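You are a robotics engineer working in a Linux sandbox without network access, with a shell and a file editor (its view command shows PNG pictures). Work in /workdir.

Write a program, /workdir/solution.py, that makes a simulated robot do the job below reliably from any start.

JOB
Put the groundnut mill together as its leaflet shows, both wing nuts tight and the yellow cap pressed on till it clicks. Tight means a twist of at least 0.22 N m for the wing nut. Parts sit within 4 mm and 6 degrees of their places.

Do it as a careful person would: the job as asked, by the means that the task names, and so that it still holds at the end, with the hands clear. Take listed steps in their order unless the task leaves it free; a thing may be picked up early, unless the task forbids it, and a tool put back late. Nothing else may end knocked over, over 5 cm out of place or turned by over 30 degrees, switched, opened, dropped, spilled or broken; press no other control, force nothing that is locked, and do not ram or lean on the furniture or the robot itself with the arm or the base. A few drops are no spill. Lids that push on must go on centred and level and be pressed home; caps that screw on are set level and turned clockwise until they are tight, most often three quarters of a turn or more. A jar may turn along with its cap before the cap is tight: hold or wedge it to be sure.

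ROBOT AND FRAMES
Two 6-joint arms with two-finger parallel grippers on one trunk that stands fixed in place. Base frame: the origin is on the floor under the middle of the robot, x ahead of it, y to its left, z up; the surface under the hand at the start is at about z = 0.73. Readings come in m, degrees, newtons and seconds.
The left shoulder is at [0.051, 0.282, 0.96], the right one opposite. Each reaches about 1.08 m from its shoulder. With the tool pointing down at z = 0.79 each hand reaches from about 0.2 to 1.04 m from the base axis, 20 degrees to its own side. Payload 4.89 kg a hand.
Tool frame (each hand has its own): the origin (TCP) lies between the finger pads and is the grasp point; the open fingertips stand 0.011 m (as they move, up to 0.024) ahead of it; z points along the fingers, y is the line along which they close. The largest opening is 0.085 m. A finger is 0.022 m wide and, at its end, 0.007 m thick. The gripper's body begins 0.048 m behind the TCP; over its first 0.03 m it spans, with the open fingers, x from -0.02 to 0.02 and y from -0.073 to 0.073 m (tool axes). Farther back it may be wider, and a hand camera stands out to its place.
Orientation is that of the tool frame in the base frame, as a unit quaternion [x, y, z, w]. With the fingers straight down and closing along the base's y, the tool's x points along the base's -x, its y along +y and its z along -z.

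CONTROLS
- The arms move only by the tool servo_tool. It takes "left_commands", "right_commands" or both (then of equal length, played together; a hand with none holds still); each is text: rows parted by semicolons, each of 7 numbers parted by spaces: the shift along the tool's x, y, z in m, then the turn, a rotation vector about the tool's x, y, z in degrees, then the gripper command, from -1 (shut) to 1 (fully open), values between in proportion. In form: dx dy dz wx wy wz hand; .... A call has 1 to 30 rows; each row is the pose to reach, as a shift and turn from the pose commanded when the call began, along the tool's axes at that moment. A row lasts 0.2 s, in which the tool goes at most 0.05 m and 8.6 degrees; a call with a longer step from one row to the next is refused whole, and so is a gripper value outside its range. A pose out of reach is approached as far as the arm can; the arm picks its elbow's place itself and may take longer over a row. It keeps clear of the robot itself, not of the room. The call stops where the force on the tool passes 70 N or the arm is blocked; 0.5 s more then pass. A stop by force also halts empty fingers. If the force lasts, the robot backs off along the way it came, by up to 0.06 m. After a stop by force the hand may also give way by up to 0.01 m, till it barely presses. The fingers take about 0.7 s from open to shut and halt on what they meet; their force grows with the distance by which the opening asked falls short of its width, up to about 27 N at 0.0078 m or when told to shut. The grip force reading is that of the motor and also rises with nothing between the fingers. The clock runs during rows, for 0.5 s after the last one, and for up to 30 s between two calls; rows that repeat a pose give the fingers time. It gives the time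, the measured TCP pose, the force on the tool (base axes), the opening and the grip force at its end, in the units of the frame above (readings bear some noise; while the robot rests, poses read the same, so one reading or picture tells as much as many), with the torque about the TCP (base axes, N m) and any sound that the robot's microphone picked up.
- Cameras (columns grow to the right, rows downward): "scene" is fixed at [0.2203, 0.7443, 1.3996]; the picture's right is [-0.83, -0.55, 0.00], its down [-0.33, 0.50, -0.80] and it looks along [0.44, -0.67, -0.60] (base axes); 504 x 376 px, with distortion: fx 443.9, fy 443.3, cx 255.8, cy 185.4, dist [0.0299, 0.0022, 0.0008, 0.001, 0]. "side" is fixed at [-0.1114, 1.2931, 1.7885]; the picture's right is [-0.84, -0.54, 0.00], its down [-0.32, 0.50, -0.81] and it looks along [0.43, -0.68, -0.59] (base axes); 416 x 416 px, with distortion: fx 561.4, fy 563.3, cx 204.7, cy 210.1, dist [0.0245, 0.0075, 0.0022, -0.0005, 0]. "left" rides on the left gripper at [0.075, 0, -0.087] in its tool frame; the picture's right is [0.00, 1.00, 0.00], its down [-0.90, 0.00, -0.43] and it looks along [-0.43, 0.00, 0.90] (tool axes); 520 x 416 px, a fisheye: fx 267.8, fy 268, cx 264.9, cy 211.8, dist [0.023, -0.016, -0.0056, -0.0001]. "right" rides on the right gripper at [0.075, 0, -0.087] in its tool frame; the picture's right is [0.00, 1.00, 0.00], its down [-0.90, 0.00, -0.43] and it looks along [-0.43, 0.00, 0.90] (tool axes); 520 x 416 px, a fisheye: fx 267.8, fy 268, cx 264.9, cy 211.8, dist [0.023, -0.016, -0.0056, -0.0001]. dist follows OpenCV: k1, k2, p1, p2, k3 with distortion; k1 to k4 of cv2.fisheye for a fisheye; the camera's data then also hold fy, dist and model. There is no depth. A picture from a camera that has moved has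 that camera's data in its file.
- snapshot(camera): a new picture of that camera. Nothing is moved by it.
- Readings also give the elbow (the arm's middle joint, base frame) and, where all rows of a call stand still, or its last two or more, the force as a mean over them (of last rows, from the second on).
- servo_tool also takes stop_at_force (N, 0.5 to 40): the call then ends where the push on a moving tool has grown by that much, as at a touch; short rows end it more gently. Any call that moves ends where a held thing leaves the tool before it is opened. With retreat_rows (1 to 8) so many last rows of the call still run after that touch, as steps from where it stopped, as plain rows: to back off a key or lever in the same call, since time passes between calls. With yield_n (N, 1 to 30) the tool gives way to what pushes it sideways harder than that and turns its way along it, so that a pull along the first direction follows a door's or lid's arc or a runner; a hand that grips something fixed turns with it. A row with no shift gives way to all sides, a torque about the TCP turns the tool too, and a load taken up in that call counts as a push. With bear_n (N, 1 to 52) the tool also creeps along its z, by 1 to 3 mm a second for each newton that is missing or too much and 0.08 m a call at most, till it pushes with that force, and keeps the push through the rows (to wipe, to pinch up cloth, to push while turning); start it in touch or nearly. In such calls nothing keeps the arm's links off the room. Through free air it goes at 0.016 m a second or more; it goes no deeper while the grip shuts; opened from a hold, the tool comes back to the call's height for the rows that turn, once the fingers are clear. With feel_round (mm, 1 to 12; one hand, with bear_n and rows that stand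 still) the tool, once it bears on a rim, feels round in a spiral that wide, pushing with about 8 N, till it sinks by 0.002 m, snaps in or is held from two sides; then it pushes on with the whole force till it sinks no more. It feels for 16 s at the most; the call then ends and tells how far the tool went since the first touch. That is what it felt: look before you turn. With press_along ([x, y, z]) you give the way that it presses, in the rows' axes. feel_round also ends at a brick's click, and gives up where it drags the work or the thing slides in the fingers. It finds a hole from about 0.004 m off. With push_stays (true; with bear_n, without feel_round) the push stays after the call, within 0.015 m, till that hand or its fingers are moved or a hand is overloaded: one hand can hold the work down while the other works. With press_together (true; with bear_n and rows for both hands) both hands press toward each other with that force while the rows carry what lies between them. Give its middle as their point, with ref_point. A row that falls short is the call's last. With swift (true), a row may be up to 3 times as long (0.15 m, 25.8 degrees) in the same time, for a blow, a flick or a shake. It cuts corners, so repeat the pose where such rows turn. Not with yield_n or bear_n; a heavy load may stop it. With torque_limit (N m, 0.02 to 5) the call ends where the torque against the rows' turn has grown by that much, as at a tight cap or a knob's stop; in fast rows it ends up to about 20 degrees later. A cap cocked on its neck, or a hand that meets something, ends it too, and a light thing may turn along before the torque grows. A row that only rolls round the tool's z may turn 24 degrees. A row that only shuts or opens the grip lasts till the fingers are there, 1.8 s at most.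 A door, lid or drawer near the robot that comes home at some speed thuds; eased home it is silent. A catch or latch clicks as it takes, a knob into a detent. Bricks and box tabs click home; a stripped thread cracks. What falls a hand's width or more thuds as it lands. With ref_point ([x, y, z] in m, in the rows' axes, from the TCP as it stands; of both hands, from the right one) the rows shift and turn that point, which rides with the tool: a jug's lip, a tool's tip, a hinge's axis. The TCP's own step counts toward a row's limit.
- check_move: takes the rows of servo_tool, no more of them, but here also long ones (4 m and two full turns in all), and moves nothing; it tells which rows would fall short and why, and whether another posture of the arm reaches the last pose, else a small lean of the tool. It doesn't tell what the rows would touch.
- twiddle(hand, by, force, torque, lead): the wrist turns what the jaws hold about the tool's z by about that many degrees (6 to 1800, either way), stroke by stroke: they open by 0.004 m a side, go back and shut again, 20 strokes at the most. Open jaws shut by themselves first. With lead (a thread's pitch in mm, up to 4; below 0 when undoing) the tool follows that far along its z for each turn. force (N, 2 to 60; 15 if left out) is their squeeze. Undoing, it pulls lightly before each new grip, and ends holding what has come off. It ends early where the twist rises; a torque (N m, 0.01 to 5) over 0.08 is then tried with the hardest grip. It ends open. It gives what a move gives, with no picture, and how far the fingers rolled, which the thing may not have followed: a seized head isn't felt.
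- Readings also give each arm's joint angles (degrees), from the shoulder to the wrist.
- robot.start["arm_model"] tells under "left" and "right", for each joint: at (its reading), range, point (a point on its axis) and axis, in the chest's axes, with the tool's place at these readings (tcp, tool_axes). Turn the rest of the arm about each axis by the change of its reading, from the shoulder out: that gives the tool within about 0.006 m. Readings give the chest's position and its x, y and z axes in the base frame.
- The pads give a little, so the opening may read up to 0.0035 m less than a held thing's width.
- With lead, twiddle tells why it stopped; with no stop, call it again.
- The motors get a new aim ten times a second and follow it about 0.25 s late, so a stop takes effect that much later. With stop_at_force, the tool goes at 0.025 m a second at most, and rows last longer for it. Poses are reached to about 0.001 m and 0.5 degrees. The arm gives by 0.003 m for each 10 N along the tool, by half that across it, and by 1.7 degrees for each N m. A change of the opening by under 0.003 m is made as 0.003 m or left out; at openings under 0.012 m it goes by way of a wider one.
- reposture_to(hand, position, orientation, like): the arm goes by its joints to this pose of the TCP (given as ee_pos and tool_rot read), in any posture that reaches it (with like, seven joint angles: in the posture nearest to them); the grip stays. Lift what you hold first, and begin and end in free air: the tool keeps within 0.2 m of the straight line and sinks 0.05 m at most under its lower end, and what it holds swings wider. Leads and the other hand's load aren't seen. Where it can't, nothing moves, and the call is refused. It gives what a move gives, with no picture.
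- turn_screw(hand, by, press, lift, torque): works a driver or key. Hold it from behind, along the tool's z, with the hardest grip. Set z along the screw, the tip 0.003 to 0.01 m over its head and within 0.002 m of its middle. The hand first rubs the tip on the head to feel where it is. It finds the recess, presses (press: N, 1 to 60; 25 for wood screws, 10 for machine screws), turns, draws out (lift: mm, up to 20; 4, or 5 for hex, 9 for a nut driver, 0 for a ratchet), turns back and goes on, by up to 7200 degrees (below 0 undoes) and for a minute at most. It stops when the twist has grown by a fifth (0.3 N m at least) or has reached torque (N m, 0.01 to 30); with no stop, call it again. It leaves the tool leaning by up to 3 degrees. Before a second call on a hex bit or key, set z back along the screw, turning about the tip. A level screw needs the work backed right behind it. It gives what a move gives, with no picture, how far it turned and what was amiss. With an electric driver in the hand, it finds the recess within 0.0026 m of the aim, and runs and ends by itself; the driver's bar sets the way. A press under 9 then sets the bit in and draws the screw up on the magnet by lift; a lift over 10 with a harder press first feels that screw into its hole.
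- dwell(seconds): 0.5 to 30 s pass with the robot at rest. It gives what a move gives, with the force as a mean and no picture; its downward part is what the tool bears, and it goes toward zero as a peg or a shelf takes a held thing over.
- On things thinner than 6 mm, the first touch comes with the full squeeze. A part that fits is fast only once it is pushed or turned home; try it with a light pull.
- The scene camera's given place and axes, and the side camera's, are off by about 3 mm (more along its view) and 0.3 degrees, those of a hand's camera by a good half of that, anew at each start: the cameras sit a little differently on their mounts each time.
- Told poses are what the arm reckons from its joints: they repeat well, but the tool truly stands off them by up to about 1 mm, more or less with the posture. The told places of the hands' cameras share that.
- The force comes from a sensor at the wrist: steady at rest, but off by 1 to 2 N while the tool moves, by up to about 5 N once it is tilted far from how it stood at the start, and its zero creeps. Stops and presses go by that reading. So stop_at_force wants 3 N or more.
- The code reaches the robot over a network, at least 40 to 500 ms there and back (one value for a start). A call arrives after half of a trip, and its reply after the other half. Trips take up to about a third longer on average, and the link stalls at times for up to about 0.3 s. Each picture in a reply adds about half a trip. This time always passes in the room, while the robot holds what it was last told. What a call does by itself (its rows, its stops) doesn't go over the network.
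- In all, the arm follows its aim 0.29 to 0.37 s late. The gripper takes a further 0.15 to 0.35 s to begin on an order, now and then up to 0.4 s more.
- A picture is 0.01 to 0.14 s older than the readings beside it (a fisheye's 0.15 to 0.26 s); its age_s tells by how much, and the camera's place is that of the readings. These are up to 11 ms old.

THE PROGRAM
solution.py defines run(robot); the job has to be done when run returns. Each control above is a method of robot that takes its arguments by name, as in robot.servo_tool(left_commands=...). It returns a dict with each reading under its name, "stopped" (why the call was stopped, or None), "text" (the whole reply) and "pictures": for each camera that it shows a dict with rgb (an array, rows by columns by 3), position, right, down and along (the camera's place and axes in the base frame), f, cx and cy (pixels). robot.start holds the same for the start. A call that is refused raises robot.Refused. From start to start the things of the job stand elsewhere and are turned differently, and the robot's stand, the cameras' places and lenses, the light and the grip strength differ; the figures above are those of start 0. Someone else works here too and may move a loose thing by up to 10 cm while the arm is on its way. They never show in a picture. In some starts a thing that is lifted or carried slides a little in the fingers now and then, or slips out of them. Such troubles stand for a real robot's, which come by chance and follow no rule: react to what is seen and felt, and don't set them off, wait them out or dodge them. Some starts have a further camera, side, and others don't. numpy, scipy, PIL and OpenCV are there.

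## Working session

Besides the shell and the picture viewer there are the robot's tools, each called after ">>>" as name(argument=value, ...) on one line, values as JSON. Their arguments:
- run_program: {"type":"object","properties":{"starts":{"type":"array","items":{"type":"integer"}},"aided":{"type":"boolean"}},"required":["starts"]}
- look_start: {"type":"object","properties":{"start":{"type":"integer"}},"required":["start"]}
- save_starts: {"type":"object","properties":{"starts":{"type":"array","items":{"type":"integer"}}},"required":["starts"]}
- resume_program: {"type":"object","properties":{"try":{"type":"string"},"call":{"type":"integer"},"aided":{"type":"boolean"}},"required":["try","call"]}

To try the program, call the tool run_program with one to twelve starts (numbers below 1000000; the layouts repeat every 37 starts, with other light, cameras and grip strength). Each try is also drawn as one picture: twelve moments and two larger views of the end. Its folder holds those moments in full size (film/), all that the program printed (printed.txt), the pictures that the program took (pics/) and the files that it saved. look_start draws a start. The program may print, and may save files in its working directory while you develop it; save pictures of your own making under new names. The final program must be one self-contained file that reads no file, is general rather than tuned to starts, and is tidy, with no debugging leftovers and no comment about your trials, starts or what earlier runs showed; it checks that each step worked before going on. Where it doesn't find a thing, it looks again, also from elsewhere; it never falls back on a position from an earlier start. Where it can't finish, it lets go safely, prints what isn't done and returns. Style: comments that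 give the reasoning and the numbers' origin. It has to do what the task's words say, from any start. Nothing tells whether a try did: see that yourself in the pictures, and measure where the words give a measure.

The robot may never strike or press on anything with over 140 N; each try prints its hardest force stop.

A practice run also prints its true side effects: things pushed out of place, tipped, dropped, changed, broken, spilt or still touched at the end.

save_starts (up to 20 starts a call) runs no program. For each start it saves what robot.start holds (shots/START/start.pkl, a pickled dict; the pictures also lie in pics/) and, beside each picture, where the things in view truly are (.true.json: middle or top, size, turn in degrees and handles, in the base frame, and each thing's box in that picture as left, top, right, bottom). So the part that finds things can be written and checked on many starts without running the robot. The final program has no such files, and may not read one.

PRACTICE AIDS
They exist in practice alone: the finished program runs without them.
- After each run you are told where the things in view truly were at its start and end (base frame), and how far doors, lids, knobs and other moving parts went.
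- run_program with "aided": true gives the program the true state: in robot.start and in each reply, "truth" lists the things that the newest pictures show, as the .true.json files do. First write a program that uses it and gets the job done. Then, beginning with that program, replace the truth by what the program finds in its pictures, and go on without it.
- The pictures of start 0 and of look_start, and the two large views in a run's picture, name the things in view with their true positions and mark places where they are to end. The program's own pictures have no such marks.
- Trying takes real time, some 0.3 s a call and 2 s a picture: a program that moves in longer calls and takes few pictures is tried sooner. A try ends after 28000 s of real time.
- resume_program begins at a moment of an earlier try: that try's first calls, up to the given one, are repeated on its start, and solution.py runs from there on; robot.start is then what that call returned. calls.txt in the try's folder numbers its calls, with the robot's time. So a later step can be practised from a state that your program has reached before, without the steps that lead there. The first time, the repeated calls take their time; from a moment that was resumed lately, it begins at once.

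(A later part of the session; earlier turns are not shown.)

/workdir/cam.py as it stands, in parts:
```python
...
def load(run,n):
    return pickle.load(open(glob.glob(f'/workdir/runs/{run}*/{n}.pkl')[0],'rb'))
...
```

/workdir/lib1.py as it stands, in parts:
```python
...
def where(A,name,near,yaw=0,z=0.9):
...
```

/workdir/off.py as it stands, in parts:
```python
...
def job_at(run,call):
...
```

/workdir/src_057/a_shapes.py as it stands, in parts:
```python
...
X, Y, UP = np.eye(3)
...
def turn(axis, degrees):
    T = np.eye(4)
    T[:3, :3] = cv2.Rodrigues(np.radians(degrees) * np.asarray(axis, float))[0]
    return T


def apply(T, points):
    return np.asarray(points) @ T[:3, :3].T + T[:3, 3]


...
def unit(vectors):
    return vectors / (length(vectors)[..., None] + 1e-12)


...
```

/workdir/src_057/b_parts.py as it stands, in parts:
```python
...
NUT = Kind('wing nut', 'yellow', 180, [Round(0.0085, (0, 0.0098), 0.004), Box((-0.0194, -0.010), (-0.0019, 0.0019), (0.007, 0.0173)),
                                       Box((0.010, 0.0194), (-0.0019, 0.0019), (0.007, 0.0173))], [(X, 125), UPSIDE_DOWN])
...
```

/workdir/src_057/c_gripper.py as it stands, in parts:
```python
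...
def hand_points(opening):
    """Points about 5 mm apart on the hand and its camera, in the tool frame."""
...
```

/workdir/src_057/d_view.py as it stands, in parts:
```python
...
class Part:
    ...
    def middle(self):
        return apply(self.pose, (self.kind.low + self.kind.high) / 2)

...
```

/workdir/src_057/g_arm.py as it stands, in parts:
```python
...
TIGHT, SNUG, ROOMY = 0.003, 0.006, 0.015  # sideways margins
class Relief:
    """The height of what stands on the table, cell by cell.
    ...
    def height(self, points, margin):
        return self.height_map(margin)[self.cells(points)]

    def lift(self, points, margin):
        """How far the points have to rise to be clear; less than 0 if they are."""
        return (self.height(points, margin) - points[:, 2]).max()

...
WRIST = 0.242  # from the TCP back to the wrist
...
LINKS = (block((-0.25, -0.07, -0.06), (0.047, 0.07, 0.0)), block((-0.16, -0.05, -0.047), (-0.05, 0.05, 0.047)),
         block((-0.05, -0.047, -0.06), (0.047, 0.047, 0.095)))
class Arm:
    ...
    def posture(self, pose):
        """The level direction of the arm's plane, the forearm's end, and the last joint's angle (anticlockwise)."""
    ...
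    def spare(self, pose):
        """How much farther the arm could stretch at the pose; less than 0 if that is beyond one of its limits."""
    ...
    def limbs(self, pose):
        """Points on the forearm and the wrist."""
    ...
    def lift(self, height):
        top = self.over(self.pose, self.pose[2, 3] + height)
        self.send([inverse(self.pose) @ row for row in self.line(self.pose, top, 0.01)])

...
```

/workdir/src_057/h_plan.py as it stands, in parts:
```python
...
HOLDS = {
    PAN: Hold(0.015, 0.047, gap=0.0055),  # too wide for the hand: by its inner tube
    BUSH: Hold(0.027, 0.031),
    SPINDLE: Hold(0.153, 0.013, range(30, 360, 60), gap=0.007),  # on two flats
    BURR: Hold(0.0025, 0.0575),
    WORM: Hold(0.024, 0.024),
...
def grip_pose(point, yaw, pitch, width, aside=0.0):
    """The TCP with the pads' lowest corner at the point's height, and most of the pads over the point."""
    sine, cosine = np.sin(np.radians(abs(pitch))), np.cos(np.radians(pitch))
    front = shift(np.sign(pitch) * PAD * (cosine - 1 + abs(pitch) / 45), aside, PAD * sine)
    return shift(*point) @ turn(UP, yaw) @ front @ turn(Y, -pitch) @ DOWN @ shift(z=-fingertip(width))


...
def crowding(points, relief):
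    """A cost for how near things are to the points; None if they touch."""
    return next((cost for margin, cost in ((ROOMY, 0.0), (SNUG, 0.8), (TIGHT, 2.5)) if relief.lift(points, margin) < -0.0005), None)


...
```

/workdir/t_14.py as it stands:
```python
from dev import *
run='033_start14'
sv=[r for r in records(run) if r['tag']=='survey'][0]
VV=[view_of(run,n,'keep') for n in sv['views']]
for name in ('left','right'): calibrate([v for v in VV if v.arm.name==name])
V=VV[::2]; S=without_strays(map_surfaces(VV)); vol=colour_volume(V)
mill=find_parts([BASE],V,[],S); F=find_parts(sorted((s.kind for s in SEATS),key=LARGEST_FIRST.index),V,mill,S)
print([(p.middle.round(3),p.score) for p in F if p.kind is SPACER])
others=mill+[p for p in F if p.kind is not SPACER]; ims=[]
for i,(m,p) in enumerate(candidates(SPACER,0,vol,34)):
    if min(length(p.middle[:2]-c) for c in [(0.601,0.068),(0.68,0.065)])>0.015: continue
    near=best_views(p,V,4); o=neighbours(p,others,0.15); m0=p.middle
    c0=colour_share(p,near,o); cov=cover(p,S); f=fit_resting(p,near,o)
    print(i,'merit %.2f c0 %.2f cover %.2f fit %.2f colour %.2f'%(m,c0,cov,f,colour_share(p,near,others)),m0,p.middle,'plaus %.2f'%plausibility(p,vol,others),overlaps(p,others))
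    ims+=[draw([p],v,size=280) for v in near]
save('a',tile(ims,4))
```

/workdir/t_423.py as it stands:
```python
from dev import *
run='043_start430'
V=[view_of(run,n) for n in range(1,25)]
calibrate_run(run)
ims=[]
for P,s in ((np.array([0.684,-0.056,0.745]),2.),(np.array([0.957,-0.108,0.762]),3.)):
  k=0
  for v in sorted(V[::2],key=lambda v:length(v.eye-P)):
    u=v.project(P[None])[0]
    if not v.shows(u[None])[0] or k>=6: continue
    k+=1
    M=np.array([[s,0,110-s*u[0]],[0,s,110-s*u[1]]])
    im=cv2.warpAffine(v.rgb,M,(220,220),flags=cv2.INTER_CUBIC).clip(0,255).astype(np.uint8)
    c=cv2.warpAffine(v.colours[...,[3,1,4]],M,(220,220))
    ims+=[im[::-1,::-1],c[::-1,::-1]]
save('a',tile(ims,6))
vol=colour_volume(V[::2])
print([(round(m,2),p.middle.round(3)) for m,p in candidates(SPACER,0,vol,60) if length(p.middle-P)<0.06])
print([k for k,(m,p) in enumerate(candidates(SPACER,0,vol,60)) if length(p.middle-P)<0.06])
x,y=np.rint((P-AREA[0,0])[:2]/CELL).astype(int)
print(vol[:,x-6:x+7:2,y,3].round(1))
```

View /workdir/v/a.png

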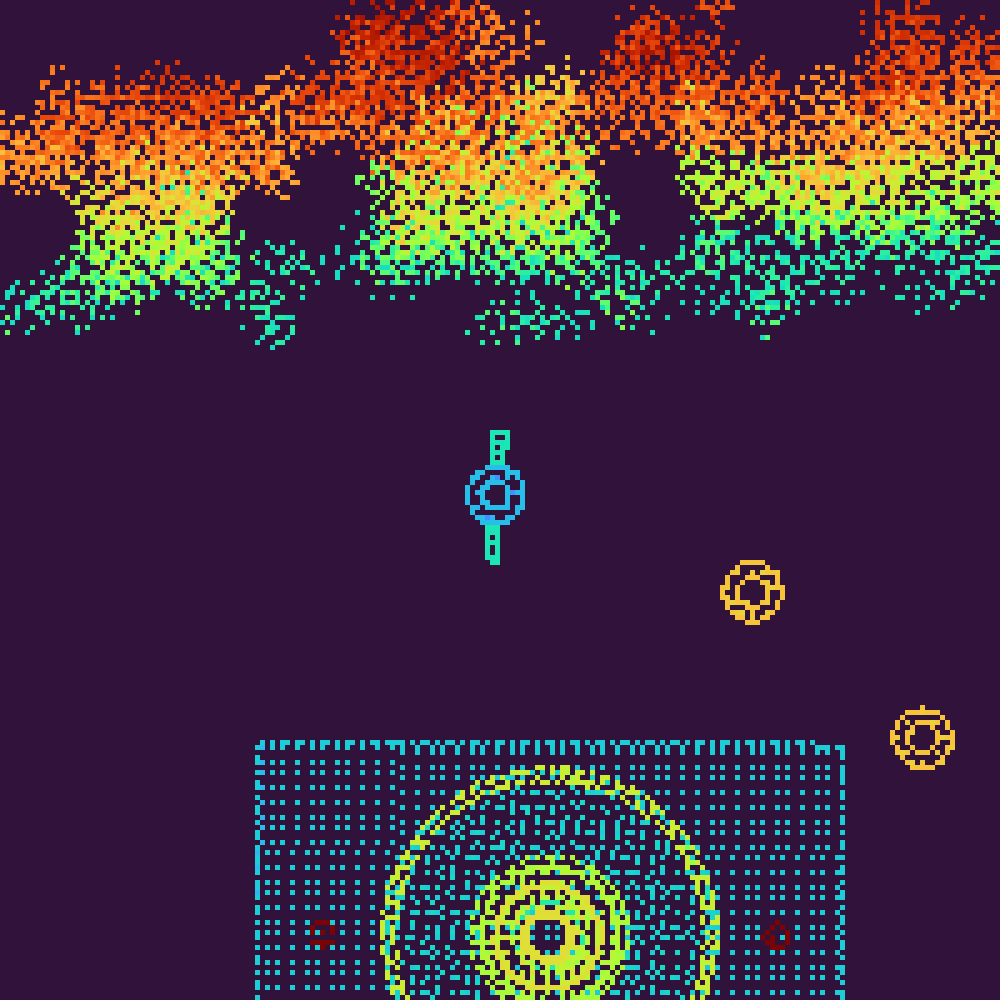

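```bash
cd /workdir; cat > t_451b.py <<'EOF'
from off import *
for call in (54,146,166,268):
  job=job_at('057_start451',call)
  for part in job.hemmed_in:
    print(call,part.kind.name,part.middle.round(3))
    relief=job.relief(part); own=Relief(part.skin); hold=HOLDS[part.kind]
    for askew in (0,20,-20,40,-40):
      for yaw in (0,180):
        for pitch in range(-45,46,3):
            pose=part.pose@turn(UP,askew)@grip_pose((0,0,hold.height),yaw,pitch,hold.width)
            pts=apply(pose,hand_points(0.034)); c=crowding(pts,relief)
            for arm in job.arms:
                sp=arm.spare(pose); limb=relief.lift(arm.limbs(pose),SNUG)
                if sp>0 and c is not None and limb<0.02: print('  ',arm.name,askew,yaw,pitch,'crowd',c,'spare %.3f'%sp,'limb %.3f'%limb)
EOF
python3 t_451b.py | head -80
```

```text
54 wing nut [0.997 0.091 0.739]
   left 0 0 21 crowd 0.0 spare 0.006 limb 0.001
   left 0 0 24 crowd 0.0 spare 0.016 limb 0.003
   left 0 0 27 crowd 0.0 spare 0.025 limb 0.014
   left 20 0 27 crowd 0.8 spare 0.008 limb 0.015
   left 20 180 -27 crowd 0.8 spare 0.008 limb 0.015
   left -20 180 -24 crowd 0.0 spare 0.020 limb 0.003
   left -20 180 -21 crowd 0.0 spare 0.010 limb 0.001
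   left -40 0 21 crowd 0.0 spare 0.003 limb 0.001
   left -40 0 24 crowd 0.0 spare 0.013 limb 0.005
   left -40 0 27 crowd 0.0 spare 0.022 limb 0.013
   left -40 0 30 crowd 0.0 spare 0.030 limb 0.016
   left -40 180 -30 crowd 0.0 spare 0.030 limb 0.016
   left -40 180 -27 crowd 0.0 spare 0.022 limb 0.013
   left -40 180 -24 crowd 0.0 spare 0.013 limb 0.005
   left -40 180 -21 crowd 0.0 spare 0.003 limb 0.001
146 wing nut [0.997 0.091 0.739]
   left 0 0 21 crowd 0.0 spare 0.006 limb 0.001
   left 0 0 24 crowd 0.0 spare 0.016 limb 0.003
   left 0 0 27 crowd 0.0 spare 0.025 limb 0.014
   left 20 0 27 crowd 0.8 spare 0.008 limb 0.015
   left 20 180 -27 crowd 0.8 spare 0.008 limb 0.015
   left -20 180 -24 crowd 0.0 spare 0.020 limb 0.003
   left -20 180 -21 crowd 0.0 spare 0.010 limb 0.001
   left -40 0 21 crowd 0.0 spare 0.003 limb 0.001
   left -40 0 24 crowd 0.0 spare 0.013 limb 0.005
   left -40 0 27 crowd 0.0 spare 0.022 limb 0.013
   left -40 0 30 crowd 0.0 spare 0.030 limb 0.016
   left -40 180 -30 crowd 0.0 spare 0.030 limb 0.016
   left -40 180 -27 crowd 0.0 spare 0.022 limb 0.013
   left -40 180 -24 crowd 0.0 spare 0.013 limb 0.005
   left -40 180 -21 crowd 0.0 spare 0.003 limb 0.001
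166 wing nut [0.997 0.091 0.739]
   left 0 0 21 crowd 0.0 spare 0.006 limb 0.001
   left 0 0 24 crowd 0.0 spare 0.016 limb 0.003
   left 0 0 27 crowd 0.0 spare 0.025 limb 0.014
   left 20 0 27 crowd 0.8 spare 0.008 limb 0.015
   left 20 180 -27 crowd 0.8 spare 0.008 limb 0.015
   left -20 180 -24 crowd 0.0 spare 0.020 limb 0.003
   left -20 180 -21 crowd 0.0 spare 0.010 limb 0.001
   left -40 0 21 crowd 0.0 spare 0.003 limb 0.001
   left -40 0 24 crowd 0.0 spare 0.013 limb 0.005
   left -40 0 27 crowd 0.0 spare 0.022 limb 0.013
   left -40 0 30 crowd 0.0 spare 0.030 limb 0.016
   left -40 180 -30 crowd 0.0 spare 0.030 limb 0.016
   left -40 180 -27 crowd 0.0 spare 0.022 limb 0.013
   left -40 180 -24 crowd 0.0 spare 0.013 limb 0.005
   left -40 180 -21 crowd 0.0 spare 0.003 limb 0.001
268 wing nut [0.997 0.091 0.739]
   left -40 0 21 crowd 0.0 spare 0.003 limb 0.001
   left -40 0 24 crowd 0.0 spare 0.013 limb 0.005
   left -40 0 27 crowd 0.0 spare 0.022 limb 0.013
   left -40 0 30 crowd 0.0 spare 0.030 limb 0.016
   left -40 180 -30 crowd 0.0 spare 0.030 limb 0.016
   left -40 180 -27 crowd 0.0 spare 0.022 limb 0.013
   left -40 180 -24 crowd 0.0 spare 0.013 limb 0.005
   left -40 180 -21 crowd 0.0 spare 0.003 limb 0.001
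```

```bash
cd /workdir; for d in src_025 src_028 src_033 src_037 src_043; do echo == $d; grep -n -A14 "def limbs" $d/g_arm.py | head -24; grep -n -B1 -A3 "^LINKS" $d/g_arm.py; done; grep -n "PLAN\|STEP" runs/035_start377/log.txt | grep -i "nut" | cut -c1-220 | head
```

```text
== src_025
100:    def limbs(self, pose):
101-        """Points on the underside of the forearm and the wrist."""
102-        ahead, end, _ = self.posture(pose)
103-        out = end - self.shoulder
104-        span = min(length(out), SPAN)
105-        rise = np.arctan2(out[2], out @ ahead) + np.arccos((UPPER_ARM ** 2 + span ** 2 - FOREARM ** 2) / (2 * UPPER_ARM * span))
106-        elbow = self.shoulder + UPPER_ARM * (np.cos(rise) * ahead + np.sin(rise) * UP)
107-        chain = [elbow, end, end - self.side * WRIST_ASIDE * np.cross(UP, ahead), *apply(pose, np.outer((-WRIST, -0.18), UP))]
108-        middles = np.vstack([np.linspace(a, b, 2 + int(length(b - a) / 0.03)) for a, b in zip(chain, chain[1:])])
109-        return (middles[:, None] + LIMB).reshape(-1, 3)
110-
111-    def aimed(self, position, roll=0.0, pitch=0.0):
112-        """A pose near the position that the arm can take: fingers down, rolled from the arm's plane, pitched outward."""
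113-        position = np.array(position, float)
114-        while True:
== src_028
113:    def limbs(self, pose):
114-        """Points on the underside of the forearm and the wrist."""
115-        ahead, end, _ = self.posture(pose)
116-        out = end - self.shoulder
117-        span = min(length(out), SPAN)
118-        rise = np.arctan2(out[2], out @ ahead) + np.arccos((UPPER_ARM ** 2 + span ** 2 - FOREARM ** 2) / (2 * UPPER_ARM * span))
119-        elbow = self.shoulder + UPPER_ARM * (np.cos(rise) * ahead + np.sin(rise) * UP)
120-        chain = [elbow, end, end - self.side * WRIST_ASIDE * np.cross(UP, ahead), *apply(pose, np.outer((-WRIST, -0.18), UP))]
121-        middles = np.vstack([np.linspace(a, b, 2 + int(length(b - a) / 0.03)) for a, b in zip(chain, chain[1:])])
122-        return (middles[:, None] + LIMB).reshape(-1, 3)
123-
124-    def aimed(self, position, roll):
125-        """The pose with the fingers down at the position, rolled from the arm's plane."""
126-        facing = heading(self.posture(shift(*position) @ DOWN)[0])
127-        return shift(*position) @ turn(UP, facing + roll) @ DOWN
== src_033
113:    def limbs(self, pose):
114-        """Points on the underside of the forearm and the wrist."""
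115-        ahead, end, _ = self.posture(pose)
116-        out = end - self.shoulder
117-        span = min(length(out), SPAN)
118-        rise = np.arctan2(out[2], out @ ahead) + np.arccos((UPPER_ARM ** 2 + span ** 2 - FOREARM ** 2) / (2 * UPPER_ARM * span))
119-        elbow = self.shoulder + UPPER_ARM * (np.cos(rise) * ahead + np.sin(rise) * UP)
120-        chain = [elbow, end, end - self.side * WRIST_ASIDE * np.cross(UP, ahead), *apply(pose, np.outer((-WRIST, -0.18), UP))]
121-        middles = np.vstack([np.linspace(a, b, 2 + int(length(b - a) / 0.03)) for a, b in zip(chain, chain[1:])])
122-        return (middles[:, None] + LIMB).reshape(-1, 3)
123-
124-    def aimed(self, position, roll):
125-        """The pose with the fingers down at the position, rolled from the arm's plane."""
126-        facing = heading(self.posture(shift(*position) @ DOWN)[0])
127-        return shift(*position) @ turn(UP, facing + roll) @ DOWN
== src_037
114:    def limbs(self, pose):
115-        """Points on the underside of the forearm and the wrist."""
116-        ahead, end, _ = self.posture(pose)
117-        out = end - self.shoulder
118-        span = min(length(out), SPAN)
119-        rise = np.arctan2(out[2], out @ ahead) + np.arccos((UPPER_ARM ** 2 + span ** 2 - FOREARM ** 2) / (2 * UPPER_ARM * span))
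120-        elbow = self.shoulder + UPPER_ARM * (np.cos(rise) * ahead + np.sin(rise) * UP)
121-        chain = [elbow, end, end - self.side * WRIST_ASIDE * np.cross(UP, ahead), *apply(pose, np.outer((-WRIST, -0.18), UP))]
122-        pairs = itertools.pairwise(np.c_[chain, LIMB_RADII])
123-        balls = np.vstack([np.linspace(a, b, 2 + int(length(b - a) / 0.03)) for a, b in pairs])[:, None]
124-        return (balls[..., :3] + balls[..., 3:] * BOWL).reshape(-1, 3)
125-
126-    def aimed(self, position, roll):
127-        """The pose with the fingers down at the position, rolled from the arm's plane."""
128-        facing = heading(self.posture(shift(*position) @ DOWN)[0])
== src_043
122:    def limbs(self, pose):
123-        """Points on the forearm and the wrist."""
124-        ahead, end, _ = self.posture(pose)
125-        out = end - self.shoulder
126-        span = min(length(out), SPAN)
127-        rise = np.arctan2(out[2], out @ ahead) + np.arccos((UPPER_ARM ** 2 + span ** 2 - FOREARM ** 2) / (2 * UPPER_ARM * span))
128-        elbow = self.shoulder + UPPER_ARM * (np.cos(rise) * ahead + np.sin(rise) * UP)
129-        left, wrist = np.cross(UP, ahead), apply(pose, -WRIST * UP)
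130-        link = unit(np.cross(pose[:3, 2], left))
131-        frames = (end, unit(end - elbow), left), (wrist, link, left), (wrist, link, np.cross(pose[:3, 2], link))
132-        return np.vstack([at + points @ (x, y, np.cross(x, y)) for points, (at, x, y) in zip(LINKS, frames)])
133-
134-    def aimed(self, position, roll):
135-        """The pose with the fingers down at the position, rolled from the arm's plane."""
136-        facing = heading(self.posture(shift(*position) @ DOWN)[0])
66-# Blocks round the forearm's front and the two wrist links, each from its outer joint; x runs along the link.
67:LINKS = (block((-0.25, -0.07, -0.06), (0.047, 0.07, 0.0)), block((-0.16, -0.05, -0.047), (-0.05, 0.05, 0.047)),
68-         block((-0.05, -0.047, -0.06), (0.047, 0.047, 0.095)))
69-
70-
112: 226.5 PLAN wing nut [0.9962 0.0895 0.7387] left cost 3.3/6.7 tilt 30->30 roll -166->-123 rise 0.000 goal [0.81 0.23 0.73]  cpu 56
117: 242.2 PLAN wing nut [0.9974 0.0893 0.7387] left cost 2.3/5.0 tilt 30->30 roll 145->135 rise 0.000 goal [0.81 0.23 0.73]  cpu 57
441:1083.0 STEP 366 advance 12 wing nut
442:1083.0 PLAN wing nut [ 0.8124 -0.1249  0.7387] left cost 1.0/2.0 tilt 15->15 roll -13->-12 rise 0.000 goal [0.8648 0.0078 0.9045]  cpu 109
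465:1134.9 STEP 385 advance 12 wing nut
562:1357.0 STEP 465 advance 13 wing nut
563:1357.0 PLAN wing nut [0.81   0.23   0.7387] left cost 0.0/0.0 tilt 0->0 roll -42->-35 rise 0.000 goal [0.864  0.1431 0.9045]  cpu 113
567:1369.0 PLAN wing nut [0.8073 0.2326 0.7387] left cost 0.0/0.0 tilt 0->0 roll -41->-35 rise 0.000 goal [0.864  0.1431 0.9045]  cpu 113
570:1372.3 PLAN wing nut [0.8071 0.2322 0.7387] left cost 0.0/0.0 tilt 0->0 roll -26->-20 rise 0.000 goal [0.864  0.1431 0.9045]  cpu 113
592:1415.1 STEP 488 advance 13 wing nut
```

```bash
cd /workdir; grep -l "leant on\|blocked" runs/*/log.txt | tr '\n' ' '; echo; grep -h "leant on\|blocked" runs/03[6-9]*/log.txt runs/04[0-3]*/log.txt | cut -c1-330 | head -20; cat t_arm.py | head -50; ls -la t_arm.py t_423.py t_14.py
```

```text
runs/041_start416/log.txt 
 649.1    . 292 l 10 [ 0.8886 -0.1165  0.8041] roll -5.3 tilt 30.1 w 0.0301 F [1.7, 0.4, 0.6] tw 0.02 ['stop_at_force'] ['the left forearm leant on something, up to 13 N']
 651.2    . 293 l 4 [ 0.8885 -0.1163  0.8031] roll -4.9 tilt 30.2 w 0.0177 F [1.7, 0.5, 1.0] tw 0.02 [] ['the left forearm leant on something, up to 10 N']
 652.9    . 294 l 5 [ 0.8892 -0.1154  0.8441] roll -4.9 tilt 30.1 w 0.0177 F [1.3, 0.5, -0.6] tw 0.05 [] ['the left forearm leant on something, up to 8 N']
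 969.2    . 436 l 9 [ 0.8427 -0.0211  0.7684] roll 6.8 tilt 0.7 w 0.0295 F [-0.5, 0.3, 0.3] tw 0.01 ['stop_at_force'] ['the left forearm leant on something, up to 38 N', 'hardest press of base, trunk or arm so far: 38 N']
 971.9    . 437 l 10 [ 0.8424 -0.0209  0.9117] roll 6.8 tilt 0.1 w 0.0295 F [-0.7, -0.6, -0.6] tw 0.02 [] ['the left forearm leant on something, up to 37 N', 'hardest press of base, trunk or arm so far: 38 N']
exec(open('/workdir/dev.py').read())
class R: start=pickle.load(open('shots/5/start.pkl','rb'))
for n in ('left','right'):
    A=Arm(R,n); print(A.posture(A.pose),R.start[n+'_joint angles'],R.start[n+'_elbow'],A.limbs(A.pose).shape,A.limbs(A.pose)[:len(LIMB)].mean(0))
    for roll in (0,60,-150):
        for pitch in (0,30):
            P=A.aimed((0.7,0.1,0.9),roll,pitch); print(roll,pitch,A.posture(P)[2].round(1),A.split(P),P[:3,2], abs(A.line(A.pose,P,0.02)[-1]-P).max())
print(len(hand_points(0.03)),len(LIMB))
-rw-r--r-- 1 agent agent 1051 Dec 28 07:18 t_14.py
-rw-r--r-- 1 agent agent  907 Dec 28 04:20 t_423.py
-rw-r--r-- 1 agent agent  518 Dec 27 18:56 t_arm.py
```

```bash
cd /workdir; sed -n 112,130p runs/035_start377/log.txt | cut -c1-220; cat > t_451b.py <<'EOF'
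from off import *
job=job_at('057_start451',166); part=job.hemmed_in[0]; relief=job.relief(part); hold=HOLDS[NUT]; arm=job.arms[0]
n=np.cumsum([len(l) for l in LINKS])
for askew,yaw,pitch in ((0,0,21),(0,0,24),(0,0,30),(-40,180,-30),(-20,180,-30)):
    pose=part.pose@turn(UP,askew)@grip_pose((0,0,hold.height),yaw,pitch,hold.width)
    L=arm.limbs(pose)
    for m in (0,TIGHT,SNUG):
        d=relief.height(L,m)-L[:,2]; k=d.argmax(); b=np.searchsorted(n,k,side='right')
        print(askew,yaw,pitch,m,'block',b,np.vstack(LINKS)[k].round(3),L[k].round(3),round(d[k],4),'roll',round(arm.posture(pose)[2]))
EOF
python3 t_451b.py; python3 - <<'EOF'
import pickle
s=pickle.load(open('/workdir/shots/5/start.pkl','rb'))
print(s['arm_model']['left'])
EOF
```

```text
 226.5 PLAN wing nut [0.9962 0.0895 0.7387] left cost 3.3/6.7 tilt 30->30 roll -166->-123 rise 0.000 goal [0.81 0.23 0.73]  cpu 56
 235.2    . 103 l 23 [0.9453 0.0842 0.9619] roll -73.0 tilt 19.2 w 0.0300 F [-0.2, -0.2, 0.3] tw 0.02 [] 
 239.3    . 104 l 15 [0.9901 0.0896 0.9613] roll -165.4 tilt 30.0 w 0.0300 F [-0.6, 0.7, 0.8] tw 0.03 [] 
 242.2    . 105 l 9 [0.9905 0.0895 0.7952] roll -166.0 tilt 29.9 w 0.0300 F [-0.4, 0.1, 0.8] tw 0.02 [] 
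 242.2 REFIT wing nut [0.9974 0.0893 0.7387] sup 0.37 moved [ 1.2 -0.2  0. ] rot [ 0.   0.  -9.1] ERR [ 0.4  0.3 -0.3] yaw 1.6 tilt 0/0.0 [35] cpu 56
 242.2 PLAN wing nut [0.9974 0.0893 0.7387] left cost 2.3/5.0 tilt 30->30 roll 145->135 rise 0.000 goal [0.81 0.23 0.73]  cpu 57
 250.3    . 107 l 25 [0.9917 0.0918 0.9024] roll 1.2 tilt 27.3 w 0.0380 F [-0.7, -0.1, 0.1] tw 0.04 [] 
 256.2    . 108 l 24 [0.9932 0.0934 0.7956] roll 144.1 tilt 29.9 w 0.0380 F [-0.6, 0.4, 0.5] tw 0.07 [] 
 256.2 REFIT wing nut [0.9974 0.0889 0.7387] sup 0.42 moved [-0.  -0.4  0. ] rot [ 0.   0.  -0.9] ERR [ 0.4 -0.1 -0.3] yaw 0.6 tilt 0/0.0 [36] cpu 57
 259.9    . 110 l 6 [0.9936 0.0941 0.7956] roll 143.7 tilt 30.1 w 0.0380 F [-0.7, -0.1, 1.0] tw 0.05 [] 
 262.9    . 111 l 10 [0.9934 0.0933 0.7599] roll 143.5 tilt 30.2 w 0.0380 F [-0.5, 0.5, 0.7] tw 0.02 ['stop_at_force'] 
 265.5    . 112 l 4 [0.9933 0.0933 0.76  ] roll 143.5 tilt 30.2 w 0.0172 F [-0.7, 0.5, 0.9] tw 0.02 [] 
 267.9    . 113 l 5 [0.9934 0.0932 0.7854] roll 143.5 tilt 30.2 w 0.0172 F [-0.7, 0.7, -0.5] tw 0.04 [] 
 272.7    . 114 l 18 [0.8048 0.2344 0.7805] roll 134.9 tilt 30.2 w 0.0172 F [-0.6, 0.5, -0.4] tw 0.04 [] 
 275.7    . 115 l 14 [0.8053 0.2343 0.7599] roll 134.8 tilt 30.1 w 0.0172 F [-0.6, 0.1, 1.2] tw 0.07 ['stop_at_force'] ['F']
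 278.0    . 116 l 4 [0.8053 0.2342 0.7599] roll 134.8 tilt 30.1 w 0.0317 F [-0.7, 0.5, 0.5] tw 0.06 [] 
 279.7    . 117 l 3 [0.8051 0.2345 0.7855] roll 134.7 tilt 30.1 w 0.0317 F [-0.3, 0.4, -0.5] tw 0.04 [] 
 279.7 STEP 117 advance 2 spindle
 279.7 PLAN spindle [ 0.9151 -0.146   0.8424] right cost 2.7/4.7 tilt 30->30 roll 25->38 rise 0.000 goal [0.8646 0.0752 0.751 ]  cpu 57
0 0 21 0 block 1 [-0.074  0.039 -0.047] [0.863 0.146 0.916] 0.0008 roll 8
0 0 21 0.003 block 1 [-0.074  0.039 -0.047] [0.863 0.146 0.916] 0.0008 roll 8
0 0 21 0.006 block 1 [-0.074  0.028 -0.047] [0.861 0.135 0.916] 0.0008 roll 8
0 0 24 0 block 1 [-0.05   0.039 -0.012] [0.863 0.144 0.95 ] -0.0338 roll 8
0 0 24 0.003 block 1 [-0.062  0.039 -0.047] [0.865 0.143 0.913] 0.0034 roll 8
0 0 24 0.006 block 1 [-0.062  0.039 -0.047] [0.865 0.143 0.913] 0.0034 roll 8
0 0 30 0 block 2 [-0.05  -0.035  0.059] [0.864 0.141 0.896] 0.0204 roll 8
0 0 30 0.003 block 2 [-0.05  -0.035  0.071] [0.87  0.14  0.886] 0.0308 roll 8
0 0 30 0.006 block 2 [-0.05  -0.035  0.071] [0.87  0.14  0.886] 0.0308 roll 8
-40 180 -30 0 block 1 [-0.062 -0.039 -0.047] [0.864 0.144 0.901] 0.0158 roll 148
-40 180 -30 0.003 block 1 [-0.062 -0.039 -0.047] [0.864 0.144 0.901] 0.0158 roll 148
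-40 180 -30 0.006 block 1 [-0.062 -0.05  -0.047] [0.862 0.133 0.901] 0.0158 roll 148
-20 180 -30 0 block 0 [-0.015  0.    -0.06 ] [0.781 0.295 0.871] -0.0815 roll 168
-20 180 -30 0.003 block 2 [-0.05  -0.012  0.059] [0.867 0.148 0.893] 0.0239 roll 168
-20 180 -30 0.006 block 2 [-0.05  -0.012  0.071] [0.873 0.146 0.882] 0.0342 roll 168
{'at': [-4.99, 9.72, 0.0, 87.25, 97.0, 89.98, -4.98], 'range': [[-170.0, 170.0], [-95.0, 112.0], [0.0, 0.0], [2.0, 164.0], [-66.0, 273.0], [-170.0, 170.0], [-175.0, 175.0]], 'point': [[0.06, 0.42, 0.0], [0.072, 0.2825, 0.0], [0.072, 0.2825, 0.0], [0.1321, 0.4193, 0.4189], [0.5197, 0.4531, 0.3713], [0.5308, 0.3266, 0.3713], [0.6305, 0.3353, 0.2713]], 'axis': [[0.0, 0.0, -1.0], [-0.087, 0.9962, 0.0], [0.0, 0.0, 0.0], [-0.087, 0.9962, 0.0], [0.087, -0.9962, 0.0], [0.9962, 0.087, 0.0005], [-0.0005, 0.0003, 1.0]], 'slides': [False, False, False, False, False, False, False], 'tcp': [0.6305, 0.3352, 0.1293], 'tool_axes': [[-1.0, -0.0003, -0.0005], [-0.0003, 1.0, -0.0003], [0.0005, -0.0003, -1.0]]}
```

```bash
cd /workdir; ls runs/057_start451/ | head -20; ls runs/057_start451/film | head -20; python3 -c "
from PIL import Image
a=Image.open('/workdir/start0/pics/000_scene.png'); print(a.size)"
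```

```text
calls.txt
film
film.png
log.txt
pics
printed.txt
records.pkl
solution.py
states.pkl
v001.pkl
v002.pkl
v003.pkl
v004.pkl
v005.pkl
v006.pkl
v007.pkl
v008.pkl
v009.pkl
v010.pkl
v011.pkl
00_0s.png
01_52s.png
02_114s.png
03_206s.png
04_293s.png
05_458s.png
06_632s.png
07_917s.png
08_1079s.png
09_1330s.png
10_1562s.png
11_1914s.png
(504, 376)
```

View /workdir/runs/057_start451/film/08_1079s.png

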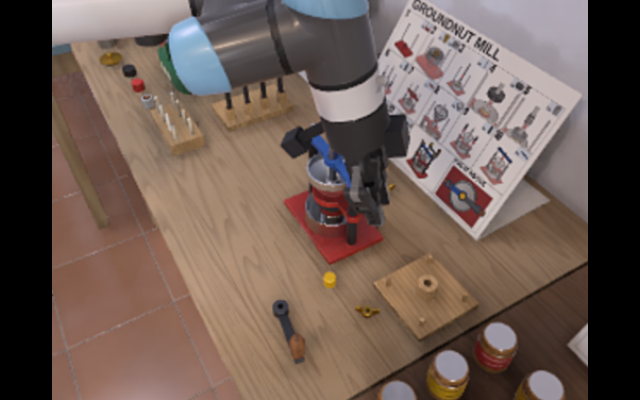

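```bash
cd /workdir; sed -n 108,116p runs/035_start377/calls.txt | cut -c1-200; grep -n "leant\|'F'\|hardest" runs/035_start377/solution.py | head; grep -n "leant\|'F'\|hardest" runs/041_start416/solution.py | head; cat src/y_debug.py | sed -n 1,60p
```

```text
108 256.2 s servo_tool
109 256.8 s snapshot
110 259.9 s servo_tool
111 262.9 s servo_tool
112 265.5 s servo_tool
113 267.9 s servo_tool
114 272.7 s servo_tool
115 275.7 s servo_tool
116 278.0 s servo_tool
2039:    extra = ['F' if 'as much as was asked' in e else e for e in extra]
2041:        'F', reply[arm.name + '_force'], 'tw %.2f' % arm.twist, list(options), extra or '')
2064:    extra = ['F' if 'as much as was asked' in e else e for e in extra]
2066:        'F', reply[arm.name + '_force'], 'tw %.2f' % arm.twist, list(options), extra or '')


# ---- development only
import pickle, resource, time, traceback, types
np.set_printoptions(precision=4, suppress=True, linewidth=250)
LOG = open('log.txt', 'w')
DBG = dict(t=0.0, n=0, truth=[], records=[], calls=0)
NAMES = {'base': 'mill base', 'pan': 'paste pan', 'bush': 'spindle bush', 'spindle': 'mill spindle', 'burr': 'grinding burr', 'worm': 'feed worm',
         'spacer': 'post spacer', 'plate': 'grinding plate', 'hopper': 'mill hopper', 'bridge': 'mill bridge', 'wing nut': 'wing nut',
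         'crank': 'mill crank', 'cap': 'spindle cap'}


def log(*a):
    print('%6.1f' % DBG['t'], *a, file=LOG, flush=True)


def note_call(arm, steps, options, reply):
    DBG['t'] = reply['time_s']; DBG['calls'] += 1
    extra = [l[:150] for l in reply['text'].split('\n') if not l.startswith(('left_', 'right_', 'chest', 'time_s', 'left joints', 'right joints', 'stops so far'))]
    extra = ['F' if 'as much as was asked' in e else e for e in extra]
    log('   .', DBG['calls'] + DBG['n'], arm.name[0], len(steps), arm.pose[:3, 3], 'roll %.1f tilt %.1f' % (arm.posture(arm.pose)[2], 180 - lean(arm.pose)), 'w %.4f' % arm.opening,
        'F', reply[arm.name + '_force'], 'tw %.2f' % arm.twist, list(options), extra or '')


def note_view(arm, reply):
    view = View(reply['pictures'][arm.name], arm)
    DBG['n'] += 1
    view.id, view.truth = DBG['n'], reply.get('truth') or []
    pic = dict(reply['pictures'][arm.name]); pic['rgb'] = cv2.imencode('.png', pic['rgb'])[1]
    pickle.dump(dict(pic=pic, arm=arm.name, pose=arm.pose, opening=arm.opening, mount=arm.mount, truth=view.truth), open('v%03d.pkl' % view.id, 'wb'))
    return view


def versus(part, views):
    c = [t for v in views for t in v.truth if t['name'] == NAMES.get(part.kind.name)]
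    if not c:
        return ''
    t = min(c, key=lambda t: length(part.middle - t['centre']))
    yaw = ' yaw %.1f' % wrap(heading(part.pose[:3, 0]) - t['yaw'], part.kind.period) if part.kind.period else ''
    return 'ERR %s%s tilt %s/%.1f' % (((part.middle - t['centre']) * 1000).round(1), yaw, t['tilt'], lean(part.pose))


def note(tag, **k):
    part, views, msg = k.get('part'), k.get('views', []), ''
    if part is not None:
        msg += '%s %s' % (part.kind.name, part.middle)
    if 'support' in k:
        msg += ' sup %.2f' % k['support']
    if 'before' in k:
        d = part.middle - Part(part.kind, k['before']).middle
        if 'arm' in k:
            d = d @ k['arm'].pose[:3, :3]
        R = part.pose[:3, :3] @ k['before'][:3, :3].T
        msg += ' moved %s rot %s' % ((d * 1000).round(1), (Rotation.from_matrix(R).as_rotvec(degrees=True) @ (k['arm'].pose[:3, :3] if 'arm' in k else np.eye(3))).round(1))
    if part is not None and views:
        msg += ' ' + versus(part, views)
    if tag == 'plan':
        p = k['plan']; g = p.grip; T = p.goal @ inverse(g.held.pose)
        msg += ' %s cost %.1f/%.1f tilt %.0f->%.0f roll %.0f->%.0f rise %.3f goal %s' % (g.arm.name, g.cost, p.cost, 180 - lean(g.pose), 180 - lean(T), g.arm.posture(g.pose)[2], g.arm.posture(T)[2], p.rise, p.goal[:3, 3])
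    if tag == 'survey':
```

```bash
cd /workdir; cat > t_451b.py <<'EOF'
from off import *
job=job_at('057_start451',166); part=job.hemmed_in[0]; hold=HOLDS[NUT]; arm=job.arms[0]
pts=job.mill[0].skin; pts=pts[pts[:,2]>0.85]
def frames(pose):
    ahead,end,_=arm.posture(pose); left,wrist=np.cross(UP,ahead),apply(pose,-WRIST*UP); link=unit(np.cross(pose[:3,2],left))
    return [(wrist,link,left),(wrist,link,np.cross(pose[:3,2],link))]
for askew,yaw,pitch in ((-40,180,-30),(0,0,21),(0,0,24),(0,0,30)):
    pose=part.pose@turn(UP,askew)@grip_pose((0,0,hold.height),yaw,pitch,hold.width)
    if askew==-40: print(pose[:3,3]); pose[:3,3]=(0.9934,0.0933,0.7599)
    f=frames(pose)
    at,x,y=f[0]; q=(pts-at)@np.array([x,y,np.cross(x,y)]).T; m=(q[:,0]>-0.16)&(q[:,0]<0); r=np.hypot(q[:,1],q[:,2]); k=np.where(m,r,9).argmin(); print('link1',q[k].round(3),r[k].round(4))
    at,x,y=f[1]; q=(pts-at)@np.array([x,y,np.cross(x,y)]).T; m=(q[:,2]>-0.06)&(q[:,2]<0.095); r=np.hypot(q[:,1],q[:,0]); k=np.where(m,r,9).argmin(); print('link2',q[k].round(3),r[k].round(4))
EOF
python3 t_451b.py
```

```text
[0.9928 0.0951 0.7599]
link1 [-0.055 -0.035 -0.033] 0.0482
link2 [-0.052  0.025  0.044] 0.0575
link1 [-0.072  0.033 -0.047] 0.0574
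link2 [-0.068 -0.033  0.05 ] 0.0757
link1 [-0.062  0.035 -0.044] 0.0559
link2 [-0.058 -0.034  0.048] 0.0671
link1 [-0.04   0.039 -0.038] 0.0546
link2 [-0.037 -0.036  0.043] 0.0515
```

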